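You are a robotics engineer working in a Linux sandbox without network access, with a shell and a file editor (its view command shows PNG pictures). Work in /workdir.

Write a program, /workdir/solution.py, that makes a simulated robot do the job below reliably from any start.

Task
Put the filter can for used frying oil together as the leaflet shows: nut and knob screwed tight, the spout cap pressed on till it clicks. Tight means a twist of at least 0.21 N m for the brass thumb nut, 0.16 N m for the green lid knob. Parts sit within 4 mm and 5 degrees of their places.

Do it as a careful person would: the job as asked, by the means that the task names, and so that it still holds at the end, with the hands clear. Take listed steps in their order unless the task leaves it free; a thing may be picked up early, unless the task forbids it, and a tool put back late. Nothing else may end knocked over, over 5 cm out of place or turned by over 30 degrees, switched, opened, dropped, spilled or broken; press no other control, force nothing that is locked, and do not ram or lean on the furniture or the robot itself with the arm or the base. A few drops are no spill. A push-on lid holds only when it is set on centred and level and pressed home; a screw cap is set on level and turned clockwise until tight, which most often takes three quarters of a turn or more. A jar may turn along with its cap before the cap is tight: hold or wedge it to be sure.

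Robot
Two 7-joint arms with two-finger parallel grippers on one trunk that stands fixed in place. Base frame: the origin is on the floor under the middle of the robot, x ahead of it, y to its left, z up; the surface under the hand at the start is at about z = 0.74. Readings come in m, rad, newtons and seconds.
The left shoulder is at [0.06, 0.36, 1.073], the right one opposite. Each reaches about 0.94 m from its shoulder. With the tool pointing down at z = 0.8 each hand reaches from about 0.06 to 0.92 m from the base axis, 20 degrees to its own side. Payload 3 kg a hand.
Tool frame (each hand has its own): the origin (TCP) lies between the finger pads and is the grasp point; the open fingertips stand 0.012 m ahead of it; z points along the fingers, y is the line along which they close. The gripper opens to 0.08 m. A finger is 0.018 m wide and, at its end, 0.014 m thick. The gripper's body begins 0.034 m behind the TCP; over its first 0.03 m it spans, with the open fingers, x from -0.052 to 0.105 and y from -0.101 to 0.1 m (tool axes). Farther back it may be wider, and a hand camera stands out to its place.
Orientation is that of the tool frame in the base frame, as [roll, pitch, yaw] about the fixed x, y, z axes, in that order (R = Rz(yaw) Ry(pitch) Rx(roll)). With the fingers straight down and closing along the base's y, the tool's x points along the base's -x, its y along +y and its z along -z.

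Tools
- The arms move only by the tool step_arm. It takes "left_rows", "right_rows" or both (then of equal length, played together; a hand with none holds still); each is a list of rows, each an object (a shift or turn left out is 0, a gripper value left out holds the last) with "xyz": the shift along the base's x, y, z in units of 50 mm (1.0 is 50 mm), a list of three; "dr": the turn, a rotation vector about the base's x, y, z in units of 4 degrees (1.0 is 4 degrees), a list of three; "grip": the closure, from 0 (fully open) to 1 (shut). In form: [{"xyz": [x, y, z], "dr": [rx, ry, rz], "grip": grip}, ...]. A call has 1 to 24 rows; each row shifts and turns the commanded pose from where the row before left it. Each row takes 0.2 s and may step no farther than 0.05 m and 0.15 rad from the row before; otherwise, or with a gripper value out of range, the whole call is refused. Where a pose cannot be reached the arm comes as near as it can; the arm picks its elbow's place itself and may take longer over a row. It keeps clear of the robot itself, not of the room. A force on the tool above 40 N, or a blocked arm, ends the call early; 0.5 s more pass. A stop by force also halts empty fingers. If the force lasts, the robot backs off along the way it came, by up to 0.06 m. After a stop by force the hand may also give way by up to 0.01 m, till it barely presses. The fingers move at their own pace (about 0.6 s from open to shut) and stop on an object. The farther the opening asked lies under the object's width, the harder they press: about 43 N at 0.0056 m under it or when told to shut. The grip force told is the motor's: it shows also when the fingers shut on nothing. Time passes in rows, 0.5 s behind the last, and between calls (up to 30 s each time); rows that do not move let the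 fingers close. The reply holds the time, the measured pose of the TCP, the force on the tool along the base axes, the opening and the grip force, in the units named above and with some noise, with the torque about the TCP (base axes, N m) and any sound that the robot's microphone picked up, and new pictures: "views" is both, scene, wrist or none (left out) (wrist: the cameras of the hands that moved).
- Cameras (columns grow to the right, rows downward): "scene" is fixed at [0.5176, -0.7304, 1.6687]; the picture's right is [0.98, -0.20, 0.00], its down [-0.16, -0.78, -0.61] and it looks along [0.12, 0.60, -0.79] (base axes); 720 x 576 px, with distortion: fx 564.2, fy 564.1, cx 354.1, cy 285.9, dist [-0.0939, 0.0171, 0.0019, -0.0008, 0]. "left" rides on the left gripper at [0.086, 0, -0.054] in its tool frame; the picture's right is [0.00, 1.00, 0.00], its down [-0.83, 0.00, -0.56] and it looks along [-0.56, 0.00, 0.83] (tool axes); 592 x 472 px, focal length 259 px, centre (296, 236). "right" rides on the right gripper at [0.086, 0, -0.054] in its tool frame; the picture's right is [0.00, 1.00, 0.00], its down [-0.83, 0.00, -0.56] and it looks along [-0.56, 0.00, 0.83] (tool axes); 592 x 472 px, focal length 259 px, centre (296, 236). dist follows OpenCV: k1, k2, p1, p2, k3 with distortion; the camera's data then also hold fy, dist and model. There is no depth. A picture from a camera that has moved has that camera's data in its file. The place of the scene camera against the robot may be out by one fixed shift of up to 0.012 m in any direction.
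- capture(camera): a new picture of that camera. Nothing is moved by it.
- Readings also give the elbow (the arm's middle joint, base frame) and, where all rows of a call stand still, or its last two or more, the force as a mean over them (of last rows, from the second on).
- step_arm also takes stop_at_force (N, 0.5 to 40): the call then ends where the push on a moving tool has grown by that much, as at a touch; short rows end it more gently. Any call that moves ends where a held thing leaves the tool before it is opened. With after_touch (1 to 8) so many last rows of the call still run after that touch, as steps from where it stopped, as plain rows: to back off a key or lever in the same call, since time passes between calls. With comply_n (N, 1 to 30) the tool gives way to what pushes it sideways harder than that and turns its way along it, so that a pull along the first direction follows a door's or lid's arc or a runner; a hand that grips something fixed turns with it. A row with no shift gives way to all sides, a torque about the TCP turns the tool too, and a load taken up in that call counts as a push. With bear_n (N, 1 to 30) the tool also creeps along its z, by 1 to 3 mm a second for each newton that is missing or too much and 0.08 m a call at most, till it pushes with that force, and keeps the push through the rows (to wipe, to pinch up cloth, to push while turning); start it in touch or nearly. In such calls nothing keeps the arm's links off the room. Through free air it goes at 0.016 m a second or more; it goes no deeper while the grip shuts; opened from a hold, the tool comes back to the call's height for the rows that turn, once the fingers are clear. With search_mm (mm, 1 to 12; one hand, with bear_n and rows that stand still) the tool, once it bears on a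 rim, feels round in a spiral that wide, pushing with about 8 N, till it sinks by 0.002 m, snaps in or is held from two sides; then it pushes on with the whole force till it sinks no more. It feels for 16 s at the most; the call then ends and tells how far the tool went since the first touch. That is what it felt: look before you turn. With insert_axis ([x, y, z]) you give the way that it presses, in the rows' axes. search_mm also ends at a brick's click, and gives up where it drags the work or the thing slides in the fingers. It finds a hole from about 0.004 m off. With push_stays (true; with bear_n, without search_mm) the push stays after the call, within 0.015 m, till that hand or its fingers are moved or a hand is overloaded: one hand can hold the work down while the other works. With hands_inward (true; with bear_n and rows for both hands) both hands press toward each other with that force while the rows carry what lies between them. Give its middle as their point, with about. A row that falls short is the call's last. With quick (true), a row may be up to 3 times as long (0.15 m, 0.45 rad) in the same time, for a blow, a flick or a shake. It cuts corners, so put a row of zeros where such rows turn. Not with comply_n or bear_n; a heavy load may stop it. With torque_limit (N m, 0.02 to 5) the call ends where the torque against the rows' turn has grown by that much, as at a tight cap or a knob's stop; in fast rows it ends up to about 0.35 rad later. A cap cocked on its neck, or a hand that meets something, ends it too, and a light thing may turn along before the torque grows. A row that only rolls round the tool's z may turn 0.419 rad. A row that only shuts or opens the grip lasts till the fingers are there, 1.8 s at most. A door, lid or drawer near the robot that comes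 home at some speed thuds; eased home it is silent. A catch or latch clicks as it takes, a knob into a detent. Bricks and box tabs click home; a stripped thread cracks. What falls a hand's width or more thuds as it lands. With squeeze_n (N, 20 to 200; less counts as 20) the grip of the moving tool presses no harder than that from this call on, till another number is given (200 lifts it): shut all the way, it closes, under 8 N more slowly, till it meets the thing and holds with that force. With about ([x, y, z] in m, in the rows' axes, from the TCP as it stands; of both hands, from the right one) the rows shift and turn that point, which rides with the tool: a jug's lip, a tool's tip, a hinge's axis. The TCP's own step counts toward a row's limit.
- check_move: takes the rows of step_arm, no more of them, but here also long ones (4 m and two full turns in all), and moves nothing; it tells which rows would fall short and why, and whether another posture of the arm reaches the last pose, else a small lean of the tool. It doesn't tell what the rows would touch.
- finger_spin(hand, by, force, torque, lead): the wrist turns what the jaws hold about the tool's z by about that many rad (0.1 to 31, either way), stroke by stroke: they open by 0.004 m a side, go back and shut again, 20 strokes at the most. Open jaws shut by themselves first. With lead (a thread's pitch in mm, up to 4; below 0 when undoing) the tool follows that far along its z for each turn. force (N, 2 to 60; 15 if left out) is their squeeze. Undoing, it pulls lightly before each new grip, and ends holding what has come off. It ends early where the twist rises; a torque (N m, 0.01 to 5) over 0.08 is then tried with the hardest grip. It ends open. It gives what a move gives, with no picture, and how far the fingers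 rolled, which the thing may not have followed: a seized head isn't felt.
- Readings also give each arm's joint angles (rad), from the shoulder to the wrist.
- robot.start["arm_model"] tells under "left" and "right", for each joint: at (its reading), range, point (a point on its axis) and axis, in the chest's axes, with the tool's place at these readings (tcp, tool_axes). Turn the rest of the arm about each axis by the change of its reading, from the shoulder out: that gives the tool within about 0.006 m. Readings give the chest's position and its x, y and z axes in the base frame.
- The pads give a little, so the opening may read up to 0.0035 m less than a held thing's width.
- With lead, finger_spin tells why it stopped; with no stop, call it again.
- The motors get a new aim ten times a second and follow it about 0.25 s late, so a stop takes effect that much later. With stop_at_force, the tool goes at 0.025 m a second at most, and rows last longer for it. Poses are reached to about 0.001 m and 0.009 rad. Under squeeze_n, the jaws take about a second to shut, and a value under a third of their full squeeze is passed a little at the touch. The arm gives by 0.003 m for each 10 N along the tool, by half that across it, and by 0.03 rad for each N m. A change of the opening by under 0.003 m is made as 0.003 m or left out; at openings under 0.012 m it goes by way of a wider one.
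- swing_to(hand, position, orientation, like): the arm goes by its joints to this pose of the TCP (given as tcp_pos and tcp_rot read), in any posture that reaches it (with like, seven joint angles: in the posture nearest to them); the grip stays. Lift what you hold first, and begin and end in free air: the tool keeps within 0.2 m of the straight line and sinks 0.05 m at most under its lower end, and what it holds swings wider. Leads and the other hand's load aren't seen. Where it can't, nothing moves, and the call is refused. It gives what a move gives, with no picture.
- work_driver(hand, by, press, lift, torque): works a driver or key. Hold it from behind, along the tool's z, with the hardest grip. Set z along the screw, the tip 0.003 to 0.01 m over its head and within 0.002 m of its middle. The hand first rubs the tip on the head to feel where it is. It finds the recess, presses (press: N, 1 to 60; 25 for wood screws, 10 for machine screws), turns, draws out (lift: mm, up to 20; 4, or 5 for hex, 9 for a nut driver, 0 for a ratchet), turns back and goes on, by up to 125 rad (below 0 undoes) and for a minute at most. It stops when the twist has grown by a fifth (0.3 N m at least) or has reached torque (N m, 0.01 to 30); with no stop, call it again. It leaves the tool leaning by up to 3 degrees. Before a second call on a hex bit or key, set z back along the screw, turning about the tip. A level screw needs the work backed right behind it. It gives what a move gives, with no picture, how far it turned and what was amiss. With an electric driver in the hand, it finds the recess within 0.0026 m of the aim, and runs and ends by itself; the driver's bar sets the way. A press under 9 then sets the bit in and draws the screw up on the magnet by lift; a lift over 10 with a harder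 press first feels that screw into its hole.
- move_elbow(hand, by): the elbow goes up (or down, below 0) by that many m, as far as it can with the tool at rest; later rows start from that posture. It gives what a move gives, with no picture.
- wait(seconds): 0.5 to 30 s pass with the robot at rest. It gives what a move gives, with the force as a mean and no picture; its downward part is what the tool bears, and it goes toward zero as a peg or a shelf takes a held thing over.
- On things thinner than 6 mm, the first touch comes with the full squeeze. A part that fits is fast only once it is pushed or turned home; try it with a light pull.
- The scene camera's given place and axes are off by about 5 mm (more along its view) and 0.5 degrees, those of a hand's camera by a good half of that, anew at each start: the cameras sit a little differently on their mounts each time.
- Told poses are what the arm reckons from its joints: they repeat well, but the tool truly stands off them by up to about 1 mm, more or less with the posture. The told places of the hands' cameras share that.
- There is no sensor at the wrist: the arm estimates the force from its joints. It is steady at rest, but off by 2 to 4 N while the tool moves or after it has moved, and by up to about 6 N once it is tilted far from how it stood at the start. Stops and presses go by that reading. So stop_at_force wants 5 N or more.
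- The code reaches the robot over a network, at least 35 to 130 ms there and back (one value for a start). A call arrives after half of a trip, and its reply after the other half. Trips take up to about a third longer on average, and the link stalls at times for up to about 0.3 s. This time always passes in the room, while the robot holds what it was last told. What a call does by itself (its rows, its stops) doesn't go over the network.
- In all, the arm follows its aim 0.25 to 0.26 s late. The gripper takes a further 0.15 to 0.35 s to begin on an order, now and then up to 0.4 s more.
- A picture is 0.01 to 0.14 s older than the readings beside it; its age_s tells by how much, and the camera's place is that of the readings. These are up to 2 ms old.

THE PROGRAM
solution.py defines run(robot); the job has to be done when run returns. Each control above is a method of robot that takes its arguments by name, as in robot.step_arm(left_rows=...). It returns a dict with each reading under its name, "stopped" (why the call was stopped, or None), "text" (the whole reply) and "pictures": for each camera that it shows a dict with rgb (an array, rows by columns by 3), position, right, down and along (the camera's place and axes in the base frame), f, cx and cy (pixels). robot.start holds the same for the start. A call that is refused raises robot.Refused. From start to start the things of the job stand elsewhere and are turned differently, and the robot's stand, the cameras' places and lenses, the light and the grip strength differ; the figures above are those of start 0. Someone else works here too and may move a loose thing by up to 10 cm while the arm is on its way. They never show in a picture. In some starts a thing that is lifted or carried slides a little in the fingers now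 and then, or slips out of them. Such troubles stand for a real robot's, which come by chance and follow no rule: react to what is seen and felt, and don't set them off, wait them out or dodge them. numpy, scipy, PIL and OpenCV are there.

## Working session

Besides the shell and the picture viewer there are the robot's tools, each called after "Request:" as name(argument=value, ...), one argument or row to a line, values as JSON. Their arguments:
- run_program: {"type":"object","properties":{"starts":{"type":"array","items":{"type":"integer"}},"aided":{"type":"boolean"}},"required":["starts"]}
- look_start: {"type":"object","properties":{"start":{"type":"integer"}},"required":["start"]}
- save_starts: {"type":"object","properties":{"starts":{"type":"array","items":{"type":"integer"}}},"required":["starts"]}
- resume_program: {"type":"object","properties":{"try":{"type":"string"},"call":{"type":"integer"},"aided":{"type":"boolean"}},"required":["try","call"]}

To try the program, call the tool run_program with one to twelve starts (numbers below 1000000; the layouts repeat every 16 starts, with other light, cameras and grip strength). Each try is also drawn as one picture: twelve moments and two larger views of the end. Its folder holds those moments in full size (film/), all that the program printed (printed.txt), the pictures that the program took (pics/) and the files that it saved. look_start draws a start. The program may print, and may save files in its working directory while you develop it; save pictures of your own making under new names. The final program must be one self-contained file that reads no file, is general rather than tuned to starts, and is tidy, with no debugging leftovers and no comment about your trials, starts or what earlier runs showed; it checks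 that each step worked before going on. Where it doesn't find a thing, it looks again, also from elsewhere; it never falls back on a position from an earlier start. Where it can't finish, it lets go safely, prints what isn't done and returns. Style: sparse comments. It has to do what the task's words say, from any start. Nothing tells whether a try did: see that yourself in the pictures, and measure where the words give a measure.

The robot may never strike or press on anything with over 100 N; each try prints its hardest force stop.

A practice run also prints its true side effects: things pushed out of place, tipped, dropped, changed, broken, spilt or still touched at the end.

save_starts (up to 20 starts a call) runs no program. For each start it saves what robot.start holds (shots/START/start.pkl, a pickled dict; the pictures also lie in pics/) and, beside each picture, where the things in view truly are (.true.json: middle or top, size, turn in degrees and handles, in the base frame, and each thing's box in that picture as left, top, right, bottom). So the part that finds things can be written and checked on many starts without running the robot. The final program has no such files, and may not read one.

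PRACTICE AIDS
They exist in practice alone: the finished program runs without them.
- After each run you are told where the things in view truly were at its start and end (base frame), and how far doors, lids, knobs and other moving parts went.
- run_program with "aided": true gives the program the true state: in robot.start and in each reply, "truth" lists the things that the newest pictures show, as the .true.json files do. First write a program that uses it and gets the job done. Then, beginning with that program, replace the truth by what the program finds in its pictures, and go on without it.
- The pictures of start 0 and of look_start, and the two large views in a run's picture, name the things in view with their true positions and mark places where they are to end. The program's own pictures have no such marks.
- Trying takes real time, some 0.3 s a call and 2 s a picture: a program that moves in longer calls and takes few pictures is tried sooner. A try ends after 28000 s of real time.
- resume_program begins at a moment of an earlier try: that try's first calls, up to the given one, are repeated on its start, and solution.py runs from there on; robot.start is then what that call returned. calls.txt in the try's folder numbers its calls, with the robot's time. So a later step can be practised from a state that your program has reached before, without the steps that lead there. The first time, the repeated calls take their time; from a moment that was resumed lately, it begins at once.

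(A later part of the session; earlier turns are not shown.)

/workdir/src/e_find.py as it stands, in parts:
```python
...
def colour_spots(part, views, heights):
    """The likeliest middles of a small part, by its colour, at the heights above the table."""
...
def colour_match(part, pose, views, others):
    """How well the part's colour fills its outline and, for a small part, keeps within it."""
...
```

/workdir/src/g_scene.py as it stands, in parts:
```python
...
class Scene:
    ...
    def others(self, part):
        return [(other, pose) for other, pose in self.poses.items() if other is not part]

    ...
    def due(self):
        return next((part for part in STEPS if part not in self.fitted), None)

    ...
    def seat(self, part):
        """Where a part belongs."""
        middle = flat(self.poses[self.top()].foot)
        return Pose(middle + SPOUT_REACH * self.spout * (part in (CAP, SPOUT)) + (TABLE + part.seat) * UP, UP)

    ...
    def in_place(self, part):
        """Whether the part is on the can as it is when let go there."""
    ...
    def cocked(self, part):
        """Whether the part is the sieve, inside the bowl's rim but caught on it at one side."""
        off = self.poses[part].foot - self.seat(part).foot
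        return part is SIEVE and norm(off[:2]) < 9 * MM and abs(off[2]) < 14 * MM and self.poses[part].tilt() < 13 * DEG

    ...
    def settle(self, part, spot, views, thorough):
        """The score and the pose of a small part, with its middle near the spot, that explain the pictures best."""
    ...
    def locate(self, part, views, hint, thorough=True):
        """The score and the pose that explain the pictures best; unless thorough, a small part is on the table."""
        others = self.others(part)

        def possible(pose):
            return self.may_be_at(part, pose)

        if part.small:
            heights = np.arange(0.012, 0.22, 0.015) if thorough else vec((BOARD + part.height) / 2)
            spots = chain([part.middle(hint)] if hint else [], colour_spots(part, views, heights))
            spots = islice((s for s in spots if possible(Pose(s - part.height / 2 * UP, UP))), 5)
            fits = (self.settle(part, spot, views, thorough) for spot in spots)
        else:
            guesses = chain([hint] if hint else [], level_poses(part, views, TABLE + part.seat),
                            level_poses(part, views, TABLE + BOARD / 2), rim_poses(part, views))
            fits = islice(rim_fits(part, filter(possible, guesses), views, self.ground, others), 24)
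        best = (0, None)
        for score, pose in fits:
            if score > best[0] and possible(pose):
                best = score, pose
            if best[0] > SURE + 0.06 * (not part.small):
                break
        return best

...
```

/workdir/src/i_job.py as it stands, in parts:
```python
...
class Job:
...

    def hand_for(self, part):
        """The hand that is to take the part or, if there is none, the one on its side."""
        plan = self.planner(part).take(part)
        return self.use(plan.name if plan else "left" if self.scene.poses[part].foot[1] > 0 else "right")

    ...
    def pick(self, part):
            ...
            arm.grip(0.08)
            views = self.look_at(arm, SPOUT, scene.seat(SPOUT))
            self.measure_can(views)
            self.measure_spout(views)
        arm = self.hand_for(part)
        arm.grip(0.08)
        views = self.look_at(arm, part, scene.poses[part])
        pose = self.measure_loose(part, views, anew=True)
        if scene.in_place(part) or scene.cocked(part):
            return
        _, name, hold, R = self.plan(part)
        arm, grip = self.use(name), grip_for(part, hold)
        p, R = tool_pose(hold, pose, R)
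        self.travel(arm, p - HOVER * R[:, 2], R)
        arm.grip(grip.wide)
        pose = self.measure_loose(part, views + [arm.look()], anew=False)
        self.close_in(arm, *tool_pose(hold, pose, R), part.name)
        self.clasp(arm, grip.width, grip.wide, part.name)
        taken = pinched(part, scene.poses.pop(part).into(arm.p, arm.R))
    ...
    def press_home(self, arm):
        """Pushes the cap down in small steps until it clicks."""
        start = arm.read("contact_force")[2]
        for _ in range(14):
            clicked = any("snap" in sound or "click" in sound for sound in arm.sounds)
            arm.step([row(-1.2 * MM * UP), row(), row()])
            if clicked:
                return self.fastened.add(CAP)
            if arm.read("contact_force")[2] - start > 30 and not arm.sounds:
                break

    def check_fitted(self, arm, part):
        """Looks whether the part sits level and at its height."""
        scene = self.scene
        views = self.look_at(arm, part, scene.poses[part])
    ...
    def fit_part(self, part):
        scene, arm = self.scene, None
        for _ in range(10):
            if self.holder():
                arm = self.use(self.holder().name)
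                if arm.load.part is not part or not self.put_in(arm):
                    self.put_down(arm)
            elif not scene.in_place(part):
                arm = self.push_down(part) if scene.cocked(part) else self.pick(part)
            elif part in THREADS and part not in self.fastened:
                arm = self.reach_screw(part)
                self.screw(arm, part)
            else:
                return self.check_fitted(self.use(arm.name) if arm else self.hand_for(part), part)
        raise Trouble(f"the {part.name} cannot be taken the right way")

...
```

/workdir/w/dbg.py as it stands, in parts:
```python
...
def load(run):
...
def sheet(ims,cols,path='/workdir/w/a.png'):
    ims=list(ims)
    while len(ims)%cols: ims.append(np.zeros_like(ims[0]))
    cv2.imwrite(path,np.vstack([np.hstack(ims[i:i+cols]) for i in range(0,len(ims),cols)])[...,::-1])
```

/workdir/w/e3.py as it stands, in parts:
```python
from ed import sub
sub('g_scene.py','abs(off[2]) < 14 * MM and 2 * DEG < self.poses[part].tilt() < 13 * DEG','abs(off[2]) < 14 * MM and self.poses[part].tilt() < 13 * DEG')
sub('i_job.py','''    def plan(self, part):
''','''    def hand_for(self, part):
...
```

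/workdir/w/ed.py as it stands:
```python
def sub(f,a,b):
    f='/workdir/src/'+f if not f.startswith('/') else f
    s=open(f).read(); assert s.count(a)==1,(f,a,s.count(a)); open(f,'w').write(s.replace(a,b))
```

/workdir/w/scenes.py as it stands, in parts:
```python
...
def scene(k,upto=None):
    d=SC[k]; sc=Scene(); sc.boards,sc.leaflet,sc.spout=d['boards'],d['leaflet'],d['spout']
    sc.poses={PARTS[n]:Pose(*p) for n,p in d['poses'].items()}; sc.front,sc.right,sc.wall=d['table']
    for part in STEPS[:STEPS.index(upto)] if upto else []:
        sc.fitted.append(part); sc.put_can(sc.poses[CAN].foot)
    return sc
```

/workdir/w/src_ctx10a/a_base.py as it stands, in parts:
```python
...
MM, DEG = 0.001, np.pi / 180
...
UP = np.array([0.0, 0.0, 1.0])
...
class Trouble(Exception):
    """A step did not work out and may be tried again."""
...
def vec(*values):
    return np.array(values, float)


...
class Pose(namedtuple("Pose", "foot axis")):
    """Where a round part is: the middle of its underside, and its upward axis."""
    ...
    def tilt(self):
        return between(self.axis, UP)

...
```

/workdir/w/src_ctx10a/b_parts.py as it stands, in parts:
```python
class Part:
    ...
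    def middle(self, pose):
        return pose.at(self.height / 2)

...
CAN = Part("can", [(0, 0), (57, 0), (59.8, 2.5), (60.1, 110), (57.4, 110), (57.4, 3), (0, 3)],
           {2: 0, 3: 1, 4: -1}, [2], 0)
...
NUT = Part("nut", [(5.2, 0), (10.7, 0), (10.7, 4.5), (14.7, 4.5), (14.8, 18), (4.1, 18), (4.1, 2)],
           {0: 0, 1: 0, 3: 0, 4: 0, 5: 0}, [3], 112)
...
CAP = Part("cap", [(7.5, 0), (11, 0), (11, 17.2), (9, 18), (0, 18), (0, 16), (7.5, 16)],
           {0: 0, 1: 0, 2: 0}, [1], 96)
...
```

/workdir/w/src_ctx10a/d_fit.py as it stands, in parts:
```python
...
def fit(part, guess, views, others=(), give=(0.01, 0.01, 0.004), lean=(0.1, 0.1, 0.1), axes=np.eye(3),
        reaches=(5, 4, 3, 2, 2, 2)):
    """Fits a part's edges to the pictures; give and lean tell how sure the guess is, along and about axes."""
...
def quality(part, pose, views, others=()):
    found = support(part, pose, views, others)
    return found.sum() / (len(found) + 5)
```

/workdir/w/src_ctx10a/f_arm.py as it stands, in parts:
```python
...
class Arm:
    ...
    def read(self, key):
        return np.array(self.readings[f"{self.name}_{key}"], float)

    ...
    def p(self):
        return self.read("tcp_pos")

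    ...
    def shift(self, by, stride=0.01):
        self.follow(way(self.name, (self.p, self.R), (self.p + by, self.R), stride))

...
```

```bash
cd /workdir/w && python - <<'E'
from ed import sub
sub('g_scene.py','''            spots = chain([part.middle(hint)] if hint else [], colour_spots(part, views, heights))
            spots = islice((s for s in spots if possible(Pose(s - part.height / 2 * UP, UP))), 5)
''','''            hints = [hint] * bool(hint) + [self.seat(part)] * thorough
            spots = chain(map(part.middle, hints), colour_spots(part, views, heights))
            spots = islice((s for s in spots if possible(Pose(s - part.height / 2 * UP, UP))), 6)
''')
E
cat > e1.py <<'E'
from dbg import *
V,d=load('046_start62')
for rng in (range(0,6),range(0,12),range(20,26),range(20,38)):
    views=[V[i] for i in rng]; sc=V[rng[-1]+1].scene; sc.poses.pop(NUT,None)
    t0=time.time(); s,p=sc.locate(NUT,views,None); print(rng,round(s,2),p and (NUT.middle(p)*1000,p.tilt()/DEG),time.time()-t0)
    ps=Pose(vec(.7,-.026,.852),UP); ps=fit(NUT,ps,views,sc.others(NUT)); print('  at truth',ps.foot*1000,quality(NUT,ps,views,sc.others(NUT)),colour_match(NUT,ps,views,sc.others(NUT)))
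sheet([V[i].rgb for i in (0,1,3,4,10,11)],3)
E
python e1.py
```

```text
range(0, 6) 0.75 (array([700.44, -26.3 , 861.02]), np.float64(2.6684748307861774)) 8.522290706634521
  at truth [700.53 -26.73 852.05] 0.728763125231288 0.7249599902320333
range(0, 12) 0.78 (array([700.51, -26.12, 861.06]), np.float64(2.0515450368617323)) 11.945282459259033
  at truth [700.63 -26.43 852.07] 0.7564152087424748 0.772756220621812
range(20, 26) 0.76 (array([700.22, -26.22, 861.2 ]), np.float64(2.2114360073605597)) 9.203705549240112
  at truth [700.25 -26.54 852.21] 0.7283027379663363 0.7534822713608954
range(20, 38) 0.79 (array([700.57, -26.16, 861.07]), np.float64(2.1052724914630105)) 15.811059713363647
  at truth [700.77 -26.42 852.08] 0.7744753933105729 0.768421219110983
```

```bash
cd /workdir && for f in runs/0[2-4]*/dbg.txt; do p=$(grep -c " pressed " $f); h=$(grep -c "heard: snap" $f); [ $p != $h ] && echo $f $p $h; done; grep -h "heard" runs/0[2-4]*/dbg.txt | sed 's/.*>> //' | sort | uniq -c | sort -rn | head; grep -h " pressed " runs/04[3]*/dbg.txt | cut -c1-120
cd w; cat > e2.py <<'E'
from dbg import *
import re
for run in sorted(os.listdir('/workdir/runs')):
    if not run.startswith(sys.argv[1]): continue
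    V,d=load(run); log=d['log']; i=0
    while i<len(log):
        if log[i]['tag'].startswith('survey') and i>5 and i+6<len(log):
            sc=V[i+6].scene; part=sc.due()
            if part and part.small and CAN in sc.poses and not log[i]['load']:
                views=[V[k] for k in range(i,i+6)]; sc.poses.pop(part,None)
                s,p=sc.settle(part,part.middle(sc.seat(part)),views,True)
                print(run,i,part.name,round(s,2),p and (np.round((p.foot-sc.seat(part).foot)*1000),round(p.tilt()/DEG)),flush=True)
            while i<len(log) and log[i]['tag'].startswith('survey'): i+=1
        i+=1
E
timeout 500 python e2.py 043 > o0.txt & timeout 500 python e2.py 039 > o1.txt; wait; cat o0.txt o1.txt
```

```text
     52 heard: snap
     29 heard: thud
      3 heard: thud, thud
[1027 c491 v71 r1153]   pressed [711.2 183.2 851.7] [ 0.1 -1.3 11.9] [-1.1  1.   2.7]
[1003 c492 v67 r1187]   pressed [736.6 118.5 852.6] [-2.8 -1.2 10. ] [-0.8  0.9  0.8]
[1642 c762 v110 r1989]   pressed [633.2  57.6 851.9] [-0.5  0.9  9.4] [1.9 0.3 0.5]
[1009 c508 v72 r1197]   pressed [648.6  38.3 852. ] [-3.8  1.4 13.8] [-2.9  0.3 -0.9]
[1023 c508 v72 r1173]   pressed [650.6 249.6 851.8] [-1.3  0.4 10.6] [-0.6  1.2  0.4]
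[2078 c918 v151 r2388]   pressed [611.9  91.5 852.3] [-2.6 -0.6 12.2] [ 0.2 -0.2  1.3]
[1157 c537 v81 r1679]   pressed [600.1  64.4 852.2] [-2.7  6.3 10. ] [-0.5 -1.9 -1.2]
[1716 c787 v127 r2050]   pressed [723.   59.8 851.6] [-1.7  2.2 13.1] [-1.3  0.5  0.4]
[1862 c850 v138 r2177]   pressed [702.5  79.8 851.6] [-3.   1.7 12.7] [ 0.  -1.  -0.2]
[1744 c805 v135 r1973]   pressed [650.5  79.5 851.5] [-1.5 -2.6 13.9] [ 0.5 -2.2  1.3]
[1298 c571 v90 r1529]   pressed [703.3 185.1 851. ] [-3.6  1.4 12.4] [-0.6  0.1 -0.5]
043_start57 18 cartridge 0.27 (array([-2., -6., -1.]), 4)
043_start57 69 knob 0.11 (array([8., 9., 0.]), 6)
043_start57 89 cap 0.22 (array([-11.,   7.,   5.]), 89)
043_start62 28 nut 0.77 (array([-0.,  0.,  0.]), 2)
043_start62 47 nut 0.77 (array([-1.,  0.,  0.]), 2)
043_start64 18 cartridge 0.25 (array([-5., -3., -0.]), 11)
043_start64 61 knob 0.12 (array([-12., -17.,  24.]), 125)
043_start64 71 knob 0.13 (array([-12., -18.,  24.]), 128)
043_start64 96 cap 0.18 (array([-7., -3.,  7.]), 94)
043_start64 109 cap 0.19 (array([-6.,  1., 10.]), 122)
043_start65 60 cap 0.2 (array([-13.,   6.,   9.]), 96)
043_start66 19 cartridge 0.26 (array([-5., -5., -0.]), 1)
043_start66 65 knob 0.1 (array([  8., -18.,  13.]), 84)
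043_start66 76 knob 0.11 (array([  8., -17.,  13.]), 84)
043_start66 106 cap 0.21 (array([-5.,  4.,  5.]), 91)
043_start67 18 cartridge 0.26 (array([-2., -5., -1.]), 4)
043_start67 66 knob 0.12 (array([-3., 11.,  0.]), 14)
043_start67 75 knob 0.12 (array([-4., 11.,  0.]), 14)
043_start67 84 knob 0.12 (array([-4., 10.,  0.]), 11)
043_start67 93 knob 0.12 (array([-4., 10.,  0.]), 11)
043_start67 102 knob 0.13 (array([-4., 10.,  1.]), 14)
043_start67 111 knob 0.12 (array([-4., 11.,  1.]), 13)
043_start69 17 cartridge 0.25 (array([-3., -7., -1.]), 4)
043_start69 84 knob 0.1 (array([ 8.,  6., -1.]), 2)
043_start69 95 knob 0.12 (array([-5.,  5.,  1.]), 9)
043_start69 106 knob 0.12 (array([-6.,  5.,  2.]), 5)
043_start77 22 cartridge 0.26 (array([-3.,  2., -2.]), 6)
039_start34 70 cap 0.21 (array([-7.,  5.,  9.]), 121)
039_start47 29 nut 0.14 (array([-12.,  -7.,  -3.]), 2)
039_start48 17 cartridge 0.23 (array([-8., -4., -0.]), 8)
039_start49 65 cap 0.22 (array([-8.,  3.,  7.]), 122)
039_start50 38 nut 0.14 (array([-5.,  4.,  8.]), 89)
039_start50 97 cap 0.17 (array([4., 4., 4.]), 98)
039_start56 25 nut 0.17 (array([-9.,  8.,  7.]), 78)
039_start60 19 cartridge 0.3 (array([-1.,  3., -4.]), 7)
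039_start60 30 cartridge 0.26 (array([-3.,  3., -2.]), 2)
039_start61 23 cartridge 0.26 (array([-4.,  6., -1.]), 5)
039_start61 34 cartridge 0.26 (array([-2.,  5., -1.]), 6)
039_start61 53 nut 0.17 (array([ -9., -11.,  14.]), 119)
039_start61 88 knob 0.12 (array([-12., -13.,   1.]), 3)
```

```bash
cd /workdir/w && python - <<'E'
from ed import sub
sub('i_job.py','''            if arm.read("contact_force")[2] - start > 30 and not arm.sounds:
                break
''','''            if arm.read("contact_force")[2] - start > 30 and not arm.sounds:
                break
        arm.shift(0.04 * UP, 4 * MM)
        self.misses += 1
        raise Trouble("the cap does not click")
''')
sub('i_job.py','''        if scene.in_place(part) or scene.cocked(part):
            return
''','''        if self.placed(part) or scene.cocked(part):
            return
''')
sub('i_job.py','''            elif not scene.in_place(part):
''','''            elif not self.placed(part):
''')
sub('i_job.py','''    def hand_for(self, part):
''','''    def placed(self, part):
        """Whether the part need not be taken up again; the cap must have clicked for that."""
        return self.scene.in_place(part) and (part is not CAP or part in self.fastened)

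    def hand_for(self, part):
''')
E
cd .. && python w/build.py w/debug.py && awk 'length>120{print FILENAME":"FNR": "length}' src/*.py; cut -c1-220 runs/043_start64/dbg.txt | sed -n '/cap slipped/,$p' | grep -v "level\|spout " | head -70; cut -c1-220 runs/043_start69/dbg.txt | grep -B8 -A8 "grip on the cart\|sieve is not where"; cut -c1-220 runs/043_start54/dbg.txt | grep -B5 -A6 "not where"; cut -c1-220 runs/043_start57/dbg.txt | grep -B5 -A6 "not where"
```

```text
[1460 c668 v109 r1852] !! Lost the cap slipped out of the fingers ['travel', 'follow', 'step', '__init__'] op 21.0
[1460 c668 v109 r1852] SURVEY 
[1502 c693 v115 r1920]    0.69 lid err [-0.3 -0.8  0.5] tilt 0.0/0 | cap err [-0.5 -0.1  2.3] tilt 79.9/180
[1502 c693 v115 r1920] PICK CAP
[1585 c710 v119 r1972]   loose err [ 0.6 -0.5  0.1] tilt 180.0/180 q [0.65, 0.69]
[1585 c710 v119 r1983]   plan right lean -130 cost 44.6
[1608 c714 v120 r1993]   loose err [ 0.7 -0.5  0.1] tilt 180.0/180 q [0.65, 0.7, 0.56]
[1622 c727 v122 r2005]   load hold [-6.   0.   8.2] -130.4 seen [-2.9  0.1  7. ] -130.8 true [-5.6 -0.9  8.7] tilt 179.2/179 q 0.63 op 20.7 F 39.1
[1622 c727 v122 r2005] PUT_IN RIGHT
[1622 c727 v122 r2005] PUT_DOWN RIGHT
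[1648 c732 v122 r2037] SET_DOWN RIGHT
[1655 c736 v122 r2043] PICK CAP
[1693 c750 v126 r2069]   loose err [ 0.4 -1.2  0.1] tilt 91.7/90 q [0.72, 0.78]
[1693 c750 v126 r2078]   plan left lean -40 cost 18.9
[1718 c754 v127 r2092]   loose err [ 0.4 -1.1  0.3] tilt 91.1/90 q [0.72, 0.77, 0.74]
[1731 c767 v129 r2103]   load hold [ 0.3 -0.   8.1] -39.8 seen [ 5.2 -0.2  4.6] -34.8 true [2.6 0.1 8. ] tilt 91.0/90 q 0.6 op 20.7 F 38.9
[1731 c767 v129 r2103] PUT_IN LEFT
[1731 c767 v129 r2103] PUT_DOWN LEFT
[1744 c770 v129 r2121] SET_DOWN LEFT
[1752 c774 v129 r2128] PICK CAP
[1784 c787 v133 r2149]   loose err [-0. -1.  0.] tilt 180.0/180 q [0.71, 0.68]
[1784 c787 v133 r2168]   plan right lean -130 cost 41.8
[1828 c796 v134 r2186]   loose err [-0.  -0.9  0. ] tilt 180.0/180 q [0.71, 0.68, 0.64]
[1841 c809 v136 r2196]   load hold [-2.3 -0.   9.5] -130.0 seen [-0.4  0.   8.6] -130.3 true [-2.6 -0.7  9.1] tilt 179.9/180 q 0.6 op 21.0 F 39.5
[1841 c809 v136 r2196] PUT_IN RIGHT
[1841 c809 v136 r2196] PUT_DOWN RIGHT
[1851 c810 v136 r2208] SET_DOWN RIGHT
[1859 c814 v136 r2213] PICK CAP
[1897 c828 v140 r2237]   loose err [ 0.4 -0.3  0.1] tilt 90.9/90 q [0.83, 0.66]
[1897 c828 v140 r2247]   plan right lean -40 cost 25.2
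[1933 c837 v141 r2263]   loose err [ 0.4 -0.3  0.1] tilt 91.3/90 q [0.83, 0.66, 0.75]
[1947 c850 v143 r2272]   load hold [ 0.6 -0.   8.5] -39.9 seen [4.  0.3 5.2] -37.7 true [ 0.5 -0.3  7.6] tilt 91.3/90 q 0.67 op 21.0 F 38.7
[1947 c850 v143 r2272] PUT_IN RIGHT
[1947 c850 v143 r2272] PUT_DOWN RIGHT
[1960 c852 v143 r2286]   elbow right [ 267.9 -223.  1285.1]
[1960 c852 v143 r2286] SET_DOWN RIGHT
[1968 c856 v143 r2291] PICK CAP
[2006 c870 v147 r2314]   loose err [-0.  -0.7 -0. ] tilt 0.0/0 q [0.82, 0.85]
[2006 c870 v147 r2315]   plan left lean -25 cost 4.5
[2014 c872 v147 r2318]   elbow left [ 228.1  325.9 1350.9]
[2018 c875 v148 r2320]   loose err [-0.  -0.7 -0. ] tilt 0.0/0 q [0.82, 0.85, 0.79]
[2030 c886 v150 r2328]   load hold [ 3.5 -0.   6.3] -25.0 seen [7.  0.4 3.6] -23.3 true [2.9 0.2 6.5] tilt 0.0/0 q 0.65 op 21.0 F 39.1
[2030 c886 v150 r2328] PUT_IN LEFT
[2038 c888 v150 r2334] TAKE_HANDLE RIGHT
[2060 c902 v150 r2350]   clasp 13.8
[2060 c903 v151 r2353]   load hold [ 3.5 -0.   6.3] -25.0 seen [7.  0.4 3.6] -23.3 true [ 3.7 -0.5  6.4] tilt 0.1/0 q 0.61 op 21.0 F 39.2
[2072 c913 v151 r2376]   lowered to [ 0.3 -0.2  1.4] F [-0.3 -1.6  1.7]
[2076 c917 v151 r2385]   >> heard: snap
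[2078 c918 v151 r2388]   pressed [611.9  91.5 852.3] [-2.6 -0.6 12.2] [ 0.2 -0.2  1.3]
[2084 c922 v151 r2395] !! Trouble the cap cannot be taken the right way ['<module>', 'run', 'run', 'work', 'fit_part'] op 21.0
[2089 c923 v151 r2399] CHECK_FITTED LEFT CAP
[2098 c927 v153 r2406]   FITTED cap [ 0.2 -1.1 -0. ] 0
[2098 c927 v153 r2406] CENTRE_LID 
[2110 c932 v155 r2416] REACH_SCREW KNOB
[2110 c932 v155 r2416]   plan left lean 0 cost 1.1
[2142 c951 v157 r2439] END bowl [ 0.4  0.8 -0. ] 0 | cartridge [ 1.4  0.8 -0. ] 0 | nut [ 0.4  0.8 -0. ] 0 | sieve [ 0.4 -0.2 -0.5] 0 | lid [ 0.4 -0.2 -0.5] 0 | knob [ 0.4 -0.2  0. ] 0 | cap [ 0.2 -1.1 -0. ] 0 cpu 493 el
[115 c49 v12 r230]   level can [649.8 -27.  740.1] err [-0.1  1.   0.1] tilt 0.2/0 q [0.78]
[129 c58 v12 r246]   lowered to [ 0.2 -0.3 -0.4] F [ 0.8 -0.8  2. ]
[133 c61 v12 r249] CHECK_FITTED LEFT BOWL
[142 c65 v14 r257]   FITTED bowl [-0.  -1.3 -0. ] 0
[142 c65 v14 r257] PICK CARTRIDGE
[167 c76 v16 r280]   loose err [-0.7  0.4  0. ] tilt 0.0/0 q [0.75, 0.76]
[167 c76 v16 r281]   plan right lean 0 cost 1.8
[184 c81 v17 r291]   loose err [-0.6  0.2  0. ] tilt 0.0/0 q [0.73, 0.75, 0.64]
[192 c86 v17 r295] !! Lost the grip on the cartridge is wrong ['pick', 'clasp', '__init__'] op 0.0
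[192 c86 v17 r295] SURVEY 
[205 c90 v17 r303]   MOVED cartridge [0.503, 0.05, 0.754] -> [0.44, 0.055, 0.754] tilt 0 yaw -134.0 -137.0
[236 c110 v23 r354]   spout 89 90.0
[236 c110 v23 r395]    0.83 sieve err [1.4 0.1 0.5] tilt 0.0/0 | lid err [ 0.2 -0.5  0.5] tilt 0.0/0 | bowl err [ 1.  -0.4  0. ] tilt 0.0/0 | knob err [ 1.8  0.8 -0. ] tilt 0.0/0 | nut err [ 1.5  0.2 -0. ] tilt 0.0/0 | c
[236 c110 v23 r395] PICK CARTRIDGE
[282 c116 v25 r430]   loose err [-0.4 -0.3 -0. ] tilt 0.0/0 q [0.69, 0.79]
[282 c116 v25 r432]   plan right lean 0 cost 1.7
[293 c120 v26 r438]   loose err [-0.5 -0.4 -0.1] tilt 0.0/0 q [0.69, 0.78, 0.64]
--
[729 c324 v52 r908]   plan right lean 0 cost 0.4
[743 c328 v53 r915]   loose err [ 0.2 -0.3  0.6] tilt 0.1/0 q [0.76, 0.78, 0.63]
[757 c341 v55 r926]   load hold [-1.6 57.  18.9] -0.1 seen [-1.6 57.  18.9] -0.1 true [-0.5 56.8 18. ] tilt 0.4/0 q 0.65 op 3.5 F 39.0
[757 c341 v55 r926] PUT_IN RIGHT
[766 c345 v56 r935]   load hold [-0.9 56.9 18.2] -0.4 seen [-0.9 56.9 18.2] -0.4 true [-0.9 56.9 17.6] tilt 0.3/0 q 0.5 op 3.5 F 39.2
[766 c345 v56 r935]   level bowl [651.7 -25.5 818.9] err [ 0.7  0.4 -1.1] tilt 0.1/0 q [0.77]
[778 c355 v56 r945]   lowered to [ 0.2  0.1 18.7] F [-0.1 -1.   1.5]
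[781 c358 v56 r948] CHECK_FITTED RIGHT SIEVE
[790 c362 v58 r955] !! Lost the sieve is not where it was ['check_fitted', 'check_seen', '__init__'] op 3.5
[790 c362 v58 r955] SURVEY 
[832 c386 v64 r1056]   spout 89 90.0
[832 c386 v64 r1067]    0.7 sieve err [ 0.3 -0.2 -0.3] tilt 7.7/7 | lid err [-0.9 -0.5  0.5] tilt 0.0/0 | bowl err [0.7 0.5 0. ] tilt 0.0/0 | knob err [1.5 0.8 0. ] tilt 0.0/0 | cap err [-1.7  0.1  0. ] tilt 0.0/0
[832 c386 v64 r1067] PUSH_DOWN SIEVE
[875 c390 v64 r1086] CHECK_FITTED RIGHT SIEVE
[884 c394 v66 r1092]   FITTED sieve [ 1.   0.7 -0.5] 0
[884 c394 v66 r1092] PICK LID
[906 c401 v68 r1112]   loose err [-0.1  0.6  0.5] tilt 0.0/0 q [0.84, 0.8]
[570 c271 v38 r699]   FITTED sieve [-0.  -0.3 -0.5] 0
[570 c271 v38 r699] PICK LID
[589 c278 v40 r714]   loose err [ 0.2  0.4 -1.1] tilt 3.9/4 q [0.85, 0.87]
[589 c278 v40 r714]   plan left lean 10 cost 0.5
[601 c282 v40 r723]   MOVED lid [0.554, 0.215, 0.763] -> [0.48, 0.178, 0.758] tilt 0 yaw -88.0 -93.0
[601 c282 v41 r723] !! Lost the lid is not where it was ['pick', 'measure_loose', 'check_seen', '__init__'] op 4.5
[601 c282 v41 r723] SURVEY 
[637 c301 v47 r755]   spout 88 88.0
[637 c301 v47 r761]    0.78 sieve err [0.4 0.6 0.5] tilt 0.0/0 | lid err [0.8 0.8 0.3] tilt 0.0/0 | knob err [0.1 0.1 0. ] tilt 0.0/0 | cap err [ 0.3  0.6 -0.1] tilt 0.0/0
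[637 c301 v47 r761] PICK LID
[666 c308 v49 r778]   loose err [0.7 0.6 0.3] tilt 0.0/0 q [0.78, 0.8]
[666 c308 v49 r779]   plan left lean 15 cost 1.0
[966 c458 v66 r1140]   FITTED lid [ 1.7 -2.3 -0.5] 0
[966 c458 v66 r1140] PICK KNOB
[993 c470 v68 r1167]   loose err [ 0.3 -0.  -0.1] tilt 0.0/0 q [0.7, 0.69]
[993 c470 v68 r1173]   plan right lean 15 cost 11.2
[1003 c474 v68 r1180]   MOVED knob [0.511, -0.286, 0.763] -> [0.606, -0.315, 0.763] tilt 0 yaw -105.0 -95.0
[1003 c474 v69 r1180] !! Lost the knob is not where it was ['pick', 'measure_loose', 'check_seen', '__init__'] op 25.2
[1003 c474 v69 r1180] SURVEY 
[1018 c480 v70 r1189]   elbow left [ 274.   276.9 1304.9]
[1048 c499 v75 r1216]   spout 75 78.0
[1048 c499 v75 r1237]    0.8 lid err [ 0.2 -0.5  0.5] tilt 0.0/0 | cap err [ 0.6 -0.5  0. ] tilt 0.0/0 | knob err [ 0.3 -0.2 -0. ] tilt 0.0/0
[1048 c499 v75 r1237] PICK KNOB
[1075 c505 v77 r1257]   loose err [ 0.3 -0.5 -0.1] tilt 0.0/0 q [0.7, 0.7]
```

```bash
cd /workdir/w && python - <<'E'
from ed import sub
sub('i_job.py','''        scene, arm = self.scene, None
        for _ in range(10):''','''        scene, arm = self.scene, None
        for _ in range(14):''')
sub('i_job.py','cannot be taken the right way','is not in its place yet')
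E
cp -r ../src src_ctx10b; cd .. && python w/build.py w/debug.py
```

```text
(no output)
```

Request:
run_program(
  starts=[68,70,71,72,73,74,75,76,78,79,80,62],
  aided=true,
)

```text
start 68: the program ran to its end; ended at 1016 s after 504 calls; force stops 0; side effects: none; picture: runs/047_start68/film.png
truly, at the start (base frame, m): cream oil can middle [0.661, -0.034, 0.795], turned -87.0 degrees; filter bowl middle [0.773, 0.249, 0.788], turned 44.0 degrees; filter cartridge middle [0.494, -0.078, 0.754], turned 89.0 degrees; mesh sieve middle [0.73, -0.366, 0.761], turned 3.0 degrees; oil can lid middle [0.52, 0.208, 0.766], turned 164.0 degrees; brass thumb nut middle [0.535, -0.333, 0.757], turned 90.0 degrees; green lid knob middle [0.577, -0.451, 0.755], turned 129.0 degrees; spout cap middle [0.564, -0.1, 0.749], turned -159.0 degrees; purple drying board middle [0.655, -0.278, 0.744], turned -90.0 degrees; green drying board middle [0.626, 0.215, 0.744], turned -89.0 degrees; filter can leaflet middle [0.924, -0.316, 0.873], turned -92.0 degrees
truly, at the end (base frame, m): cream oil can middle [0.663, -0.033, 0.795], turned -87.0 degrees; filter bowl middle [0.663, -0.03, 0.86], turned 157.0 degrees; mesh sieve middle [0.663, -0.031, 0.889], turned 29.0 degrees; oil can lid middle [0.663, -0.031, 0.914], turned 18.0 degrees; green lid knob middle [0.663, -0.031, 0.937], turned -151.0 degrees; spout cap middle [0.657, 0.073, 0.845], turned 96.0 degrees; purple drying board middle [0.655, -0.278, 0.744], turned -90.0 degrees; green drying board middle [0.626, 0.215, 0.744], turned -89.0 degrees; filter can leaflet middle [0.924, -0.316, 0.873], turned -92.0 degrees
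The can is put together.

start 70: the program ran to its end; ended at 1515 s after 675 calls; force stops 0; side effects: none; picture: runs/047_start70/film.png
truly, at the start (base frame, m): cream oil can middle [0.707, 0.076, 0.795], turned -90.0 degrees; filter bowl middle [0.838, 0.295, 0.788], turned 173.0 degrees; filter cartridge middle [0.415, -0.203, 0.754], turned -138.0 degrees; mesh sieve middle [0.757, -0.266, 0.761], turned 0.0 degrees; oil can lid middle [0.554, 0.215, 0.763], turned -88.0 degrees; brass thumb nut middle [0.585, -0.233, 0.757], turned 90.0 degrees; green lid knob middle [0.736, -0.146, 0.763], turned -145.0 degrees; spout cap middle [0.542, 0.029, 0.749], turned -106.0 degrees; purple drying board middle [0.705, -0.178, 0.744], turned -90.0 degrees; green drying board middle [0.711, 0.319, 0.744], turned -92.0 degrees; filter can leaflet middle [0.981, -0.203, 0.873], turned -90.0 degrees
truly, at the end (base frame, m): cream oil can middle [0.656, 0.055, 0.795], turned -89.0 degrees; filter bowl middle [0.657, 0.057, 0.86], turned 28.0 degrees; mesh sieve middle [0.657, 0.056, 0.889], turned -2.0 degrees; oil can lid middle [0.657, 0.056, 0.914], turned 131.0 degrees; green lid knob middle [0.657, 0.056, 0.937], turned -143.0 degrees; spout cap middle [0.655, 0.162, 0.845], turned 129.0 degrees; green drying board middle [0.711, 0.319, 0.744], turned -92.0 degrees
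bowl: the bowl slipped out of the fingers
sieve: the sieve slides in the fingers
cap: the can had to be moved for the cap
The can is put together.

start 71: the program ran to its end; ended at 1294 s after 599 calls; force stops 0; side effects: none; picture: runs/047_start71/film.png
truly, at the start (base frame, m): cream oil can middle [0.725, 0.01, 0.795], turned -92.0 degrees; filter bowl middle [0.832, 0.317, 0.788], turned -143.0 degrees; filter cartridge middle [0.869, -0.121, 0.759], turned -172.0 degrees; mesh sieve middle [0.814, -0.308, 0.761], turned -128.0 degrees; oil can lid middle [0.596, 0.284, 0.766], turned -122.0 degrees; brass thumb nut middle [0.63, -0.284, 0.757], turned 87.0 degrees; green lid knob middle [0.439, -0.132, 0.755], turned -78.0 degrees; spout cap middle [0.51, -0.101, 0.749], turned -146.0 degrees; purple drying board middle [0.752, -0.235, 0.744], turned -93.0 degrees; green drying board middle [0.752, 0.265, 0.744], turned -94.0 degrees
truly, at the end (base frame, m): cream oil can middle [0.727, 0.01, 0.795], turned -93.0 degrees; filter bowl middle [0.727, 0.011, 0.86], turned 27.0 degrees; mesh sieve middle [0.728, 0.009, 0.889], turned -120.0 degrees; oil can lid middle [0.727, 0.01, 0.914], turned -31.0 degrees; green lid knob middle [0.727, 0.01, 0.937], turned -129.0 degrees; spout cap middle [0.732, 0.116, 0.845], turned -116.0 degrees; green drying board middle [0.752, 0.265, 0.744], turned -94.0 degrees
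cartridge: the cartridge slipped out of the fingers
cartridge: the cartridge slipped out of the fingers
The can is put together.

start 72: the program ran to its end; ended at 1160 s after 593 calls; force stops 0; side effects: none; picture: runs/047_start72/film.png
truly, at the start (base frame, m): cream oil can middle [0.698, 0.017, 0.795], turned -91.0 degrees; filter bowl middle [0.867, 0.077, 0.78], turned -147.0 degrees; filter cartridge middle [0.575, -0.17, 0.762], turned -2.0 degrees; mesh sieve middle [0.742, -0.22, 0.761], turned 79.0 degrees; oil can lid middle [0.712, 0.36, 0.766], turned 83.0 degrees; brass thumb nut middle [0.585, -0.283, 0.757], turned 90.0 degrees; green lid knob middle [0.472, -0.087, 0.755], turned 16.0 degrees; spout cap middle [0.522, -0.318, 0.749], turned -153.0 degrees; green drying board middle [0.714, 0.269, 0.744], turned -90.0 degrees; purple drying board middle [0.705, -0.228, 0.744], turned -90.0 degrees
truly, at the end (base frame, m): cream oil can middle [0.7, 0.019, 0.795], turned -91.0 degrees; filter bowl middle [0.702, 0.02, 0.86], turned 80.0 degrees; mesh sieve middle [0.701, 0.02, 0.889], turned 74.0 degrees; oil can lid middle [0.701, 0.02, 0.914], turned -65.0 degrees; green lid knob middle [0.701, 0.02, 0.937], turned 11.0 degrees; spout cap middle [0.702, 0.125, 0.845], turned -36.0 degrees; green drying board middle [0.714, 0.27, 0.744], turned -90.0 degrees; purple drying board middle [0.705, -0.228, 0.744], turned -90.0 degrees
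bowl: the bowl slipped out of the fingers
The can is put together.

start 73: the program ran to its end; ended at 1729 s after 775 calls; force stops 0; side effects: none; picture: runs/047_start73/film.png
truly, at the start (base frame, m): cream oil can middle [0.65, -0.013, 0.795], turned -87.0 degrees; filter bowl middle [0.683, 0.314, 0.788], turned 26.0 degrees; filter cartridge middle [0.791, -0.014, 0.754], turned 20.0 degrees; mesh sieve middle [0.728, -0.343, 0.761], turned 3.0 degrees; oil can lid middle [0.495, 0.159, 0.763], turned -90.0 degrees; brass thumb nut middle [0.517, -0.341, 0.757], turned 96.0 degrees; green lid knob middle [0.511, -0.286, 0.763], turned -105.0 degrees; spout cap middle [0.761, -0.083, 0.749], turned 163.0 degrees; purple drying board middle [0.631, -0.273, 0.744], turned -84.0 degrees; green drying board middle [0.67, 0.236, 0.744], turned -82.0 degrees
truly, at the end (base frame, m): cream oil can middle [0.557, -0.071, 0.795], turned -93.0 degrees; filter bowl middle [0.559, -0.069, 0.86], turned 174.0 degrees; mesh sieve middle [0.558, -0.069, 0.889], turned 16.0 degrees; oil can lid middle [0.557, -0.069, 0.914], turned 122.0 degrees; green lid knob middle [0.557, -0.069, 0.937], turned -26.0 degrees; spout cap middle [0.563, 0.035, 0.845], turned -119.0 degrees; purple drying board middle [0.631, -0.273, 0.744], turned -84.0 degrees; green drying board middle [0.67, 0.236, 0.744], turned -82.0 degrees
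cartridge: the can had to be moved for the cartridge
cap: the can had to be moved for the cap
The can is put together.

start 74: the program ran to its end; ended at 1685 s after 759 calls; force stops 0; side effects: none; picture: runs/047_start74/film.png
truly, at the start (base frame, m): cream oil can middle [0.652, 0.033, 0.795], turned -91.0 degrees; filter bowl middle [0.821, 0.322, 0.786], turned -131.0 degrees; filter cartridge middle [0.446, -0.144, 0.754], turned 98.0 degrees; mesh sieve middle [0.737, -0.224, 0.761], turned 91.0 degrees; oil can lid middle [0.471, 0.267, 0.764], turned -162.0 degrees; brass thumb nut middle [0.54, -0.283, 0.757], turned 91.0 degrees; green lid knob middle [0.701, -0.342, 0.755], turned -78.0 degrees; spout cap middle [0.527, 0.127, 0.749], turned -173.0 degrees; green drying board middle [0.655, 0.262, 0.744], turned -90.0 degrees; purple drying board middle [0.659, -0.225, 0.744], turned -89.0 degrees; filter can leaflet middle [0.93, -0.248, 0.873], turned -90.0 degrees
truly, at the end (base frame, m): cream oil can middle [0.655, 0.033, 0.795], turned -91.0 degrees; filter bowl middle [0.656, 0.033, 0.86], turned 107.0 degrees; mesh sieve middle [0.655, 0.034, 0.889], turned 86.0 degrees; oil can lid middle [0.655, 0.034, 0.914], turned 26.0 degrees; green lid knob middle [0.655, 0.034, 0.937], turned 153.0 degrees; spout cap middle [0.656, 0.139, 0.845], turned -173.0 degrees; green drying board middle [0.655, 0.262, 0.744], turned -90.0 degrees; purple drying board middle [0.659, -0.225, 0.744], turned -89.0 degrees
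nut: the nut slipped out of the fingers
nut: the nut slipped out of the fingers
nut: the nut slipped out of the fingers
nut: the nut slipped out of the fingers
The can is put together.

start 75: the program ran to its end; ended at 1783 s after 847 calls; force stops 0; side effects: none; picture: runs/047_start75/film.png
truly, at the start (base frame, m): cream oil can middle [0.648, -0.069, 0.795], turned -89.0 degrees; filter bowl middle [0.752, 0.233, 0.788], turned -30.0 degrees; filter cartridge middle [0.787, -0.023, 0.754], turned -105.0 degrees; mesh sieve middle [0.696, -0.291, 0.761], turned -179.0 degrees; oil can lid middle [0.481, 0.095, 0.763], turned -22.0 degrees; brass thumb nut middle [0.528, -0.386, 0.757], turned 91.0 degrees; green lid knob middle [0.45, -0.194, 0.755], turned 3.0 degrees; spout cap middle [0.529, -0.041, 0.749], turned -5.0 degrees; green drying board middle [0.647, 0.168, 0.744], turned -83.0 degrees; purple drying board middle [0.647, -0.33, 0.744], turned -89.0 degrees
truly, at the end (base frame, m): cream oil can middle [0.653, -0.069, 0.795], turned -91.0 degrees; filter bowl middle [0.655, -0.068, 0.86], turned 154.0 degrees; mesh sieve middle [0.653, -0.068, 0.889], turned -172.0 degrees; oil can lid middle [0.653, -0.067, 0.914], turned 89.0 degrees; green lid knob middle [0.653, -0.067, 0.937], turned -132.0 degrees; spout cap middle [0.654, 0.037, 0.845], turned 102.0 degrees; purple drying board middle [0.648, -0.33, 0.744], turned -89.0 degrees; filter can leaflet middle [0.93, -0.348, 0.873], turned -90.0 degrees
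sieve: the sieve slipped out of the fingers
sieve: the sieve slipped out of the fingers
lid: the lid slipped out of the fingers
cap: the cap slipped out of the fingers
The can is put together.

start 76: the program ran to its end; ended at 1469 s after 708 calls; force stops 0; side effects: none; picture: runs/047_start76/film.png
truly, at the start (base frame, m): cream oil can middle [0.65, 0.123, 0.795], turned -87.0 degrees; filter bowl middle [0.718, 0.458, 0.786], turned 51.0 degrees; filter cartridge middle [0.778, 0.182, 0.754], turned 81.0 degrees; mesh sieve middle [0.711, -0.18, 0.761], turned -90.0 degrees; oil can lid middle [0.464, 0.316, 0.763], turned 144.0 degrees; brass thumb nut middle [0.535, -0.183, 0.757], turned 90.0 degrees; green lid knob middle [0.598, -0.089, 0.763], turned 133.0 degrees; spout cap middle [0.406, -0.229, 0.749], turned 149.0 degrees; purple drying board middle [0.655, -0.128, 0.744], turned -90.0 degrees; green drying board middle [0.653, 0.366, 0.744], turned -96.0 degrees
truly, at the end (base frame, m): cream oil can middle [0.652, 0.123, 0.795], turned -86.0 degrees; filter bowl middle [0.653, 0.125, 0.86], turned -117.0 degrees; mesh sieve middle [0.652, 0.124, 0.889], turned -82.0 degrees; oil can lid middle [0.652, 0.124, 0.914], turned 19.0 degrees; green lid knob middle [0.652, 0.124, 0.937], turned -173.0 degrees; spout cap middle [0.645, 0.229, 0.845], turned 179.0 degrees; green drying board middle [0.653, 0.366, 0.744], turned -96.0 degrees
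cartridge: the cartridge slipped out of the fingers
cartridge: the cartridge slipped out of the fingers
cartridge: the cartridge slipped out of the fingers
cartridge: the cartridge is not where it was
The can is put together.

start 78: the program ran to its end; ended at 1271 s after 634 calls; force stops 0; side effects: none; picture: runs/047_start78/film.png
truly, at the start (base frame, m): cream oil can middle [0.681, -0.036, 0.795], turned -96.0 degrees; filter bowl middle [0.822, 0.28, 0.788], turned -91.0 degrees; filter cartridge middle [0.464, -0.153, 0.754], turned -4.0 degrees; mesh sieve middle [0.748, -0.262, 0.761], turned -164.0 degrees; oil can lid middle [0.572, 0.196, 0.766], turned -91.0 degrees; brass thumb nut middle [0.585, -0.333, 0.757], turned 90.0 degrees; green lid knob middle [0.633, -0.431, 0.755], turned -94.0 degrees; spout cap middle [0.815, -0.373, 0.757], turned 6.0 degrees; purple drying board middle [0.705, -0.278, 0.744], turned -90.0 degrees; green drying board middle [0.681, 0.214, 0.744], turned -82.0 degrees
truly, at the end (base frame, m): cream oil can middle [0.684, -0.034, 0.795], turned -99.0 degrees; filter bowl middle [0.686, -0.033, 0.86], turned -121.0 degrees; mesh sieve middle [0.685, -0.033, 0.889], turned 166.0 degrees; oil can lid middle [0.685, -0.033, 0.914], turned -124.0 degrees; green lid knob middle [0.685, -0.033, 0.937], turned 87.0 degrees; spout cap middle [0.7, 0.071, 0.845], turned -176.0 degrees; purple drying board middle [0.705, -0.278, 0.744], turned -90.0 degrees
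bowl: the bowl slipped out of the fingers
The can is put together.

start 79: the program ran to its end; ended at 1164 s after 577 calls; force stops 1, the hardest at 40 N; side effects: none; picture: runs/047_start79/film.png
truly, at the start (base frame, m): cream oil can middle [0.646, 0.143, 0.795], turned -93.0 degrees; filter bowl middle [0.825, 0.199, 0.78], turned 152.0 degrees; filter cartridge middle [0.418, -0.264, 0.754], turned -162.0 degrees; mesh sieve middle [0.643, -0.095, 0.761], turned 3.0 degrees; oil can lid middle [0.711, 0.44, 0.766], turned -141.0 degrees; brass thumb nut middle [0.535, -0.183, 0.757], turned 90.0 degrees; green lid knob middle [0.742, -0.248, 0.755], turned -147.0 degrees; spout cap middle [0.362, -0.036, 0.749], turned -74.0 degrees; green drying board middle [0.671, 0.39, 0.744], turned -88.0 degrees; purple drying board middle [0.655, -0.128, 0.744], turned -90.0 degrees
truly, at the end (base frame, m): cream oil can middle [0.65, 0.141, 0.795], turned -94.0 degrees; filter bowl middle [0.652, 0.142, 0.86], turned -24.0 degrees; mesh sieve middle [0.651, 0.142, 0.889], turned -35.0 degrees; oil can lid middle [0.651, 0.143, 0.914], turned 72.0 degrees; green lid knob middle [0.651, 0.143, 0.937], turned -76.0 degrees; spout cap middle [0.659, 0.247, 0.845], turned 1.0 degrees; green drying board middle [0.671, 0.39, 0.744], turned -88.0 degrees
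The can is put together.

start 80: the program ran to its end; ended at 1413 s after 650 calls; force stops 0; side effects: none; picture: runs/047_start80/film.png
truly, at the start (base frame, m): cream oil can middle [0.743, -0.071, 0.795], turned -77.0 degrees; filter bowl middle [0.904, 0.17, 0.788], turned -109.0 degrees; filter cartridge middle [0.54, -0.184, 0.754], turned -167.0 degrees; mesh sieve middle [0.819, -0.338, 0.761], turned 89.0 degrees; oil can lid middle [0.594, 0.2, 0.764], turned 18.0 degrees; brass thumb nut middle [0.621, -0.39, 0.757], turned 89.0 degrees; green lid knob middle [0.489, -0.324, 0.755], turned 9.0 degrees; spout cap middle [0.883, -0.121, 0.749], turned 72.0 degrees; green drying board middle [0.76, 0.162, 0.744], turned -90.0 degrees; purple drying board middle [0.741, -0.337, 0.744], turned -91.0 degrees
truly, at the end (base frame, m): cream oil can middle [0.682, -0.008, 0.795], turned -74.0 degrees; filter bowl middle [0.682, -0.007, 0.86], turned 45.0 degrees; mesh sieve middle [0.682, -0.007, 0.889], turned 110.0 degrees; oil can lid middle [0.681, -0.007, 0.914], turned 39.0 degrees; green lid knob middle [0.681, -0.007, 0.937], turned 155.0 degrees; spout cap middle [0.651, 0.094, 0.845], turned 57.0 degrees; purple drying board middle [0.741, -0.337, 0.744], turned -91.0 degrees
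cap: the can had to be moved for the cap
The can is put together.

start 62: the program ran to its end; ended at 1127 s after 547 calls; force stops 0; side effects: none; picture: runs/047_start62/film.png
truly, at the start (base frame, m): cream oil can middle [0.681, -0.036, 0.795], turned -96.0 degrees; filter bowl middle [0.823, 0.28, 0.788], turned -91.0 degrees; filter cartridge middle [0.464, -0.153, 0.754], turned -4.0 degrees; mesh sieve middle [0.748, -0.262, 0.761], turned -164.0 degrees; oil can lid middle [0.572, 0.196, 0.766], turned -91.0 degrees; brass thumb nut middle [0.585, -0.333, 0.757], turned 90.0 degrees; green lid knob middle [0.632, -0.431, 0.755], turned -94.0 degrees; spout cap middle [0.815, -0.373, 0.757], turned 6.0 degrees; purple drying board middle [0.705, -0.278, 0.744], turned -90.0 degrees; green drying board middle [0.681, 0.213, 0.744], turned -82.0 degrees; filter can leaflet middle [0.98, -0.298, 0.873], turned -90.0 degrees
truly, at the end (base frame, m): cream oil can middle [0.684, -0.036, 0.795], turned -97.0 degrees; filter bowl middle [0.685, -0.033, 0.86], turned 29.0 degrees; mesh sieve middle [0.684, -0.034, 0.889], turned -154.0 degrees; oil can lid middle [0.684, -0.034, 0.914], turned 96.0 degrees; green lid knob middle [0.684, -0.034, 0.937], turned -46.0 degrees; spout cap middle [0.697, 0.07, 0.845], turned -166.0 degrees; purple drying board middle [0.705, -0.278, 0.744], turned -90.0 degrees
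The can is put together.
```

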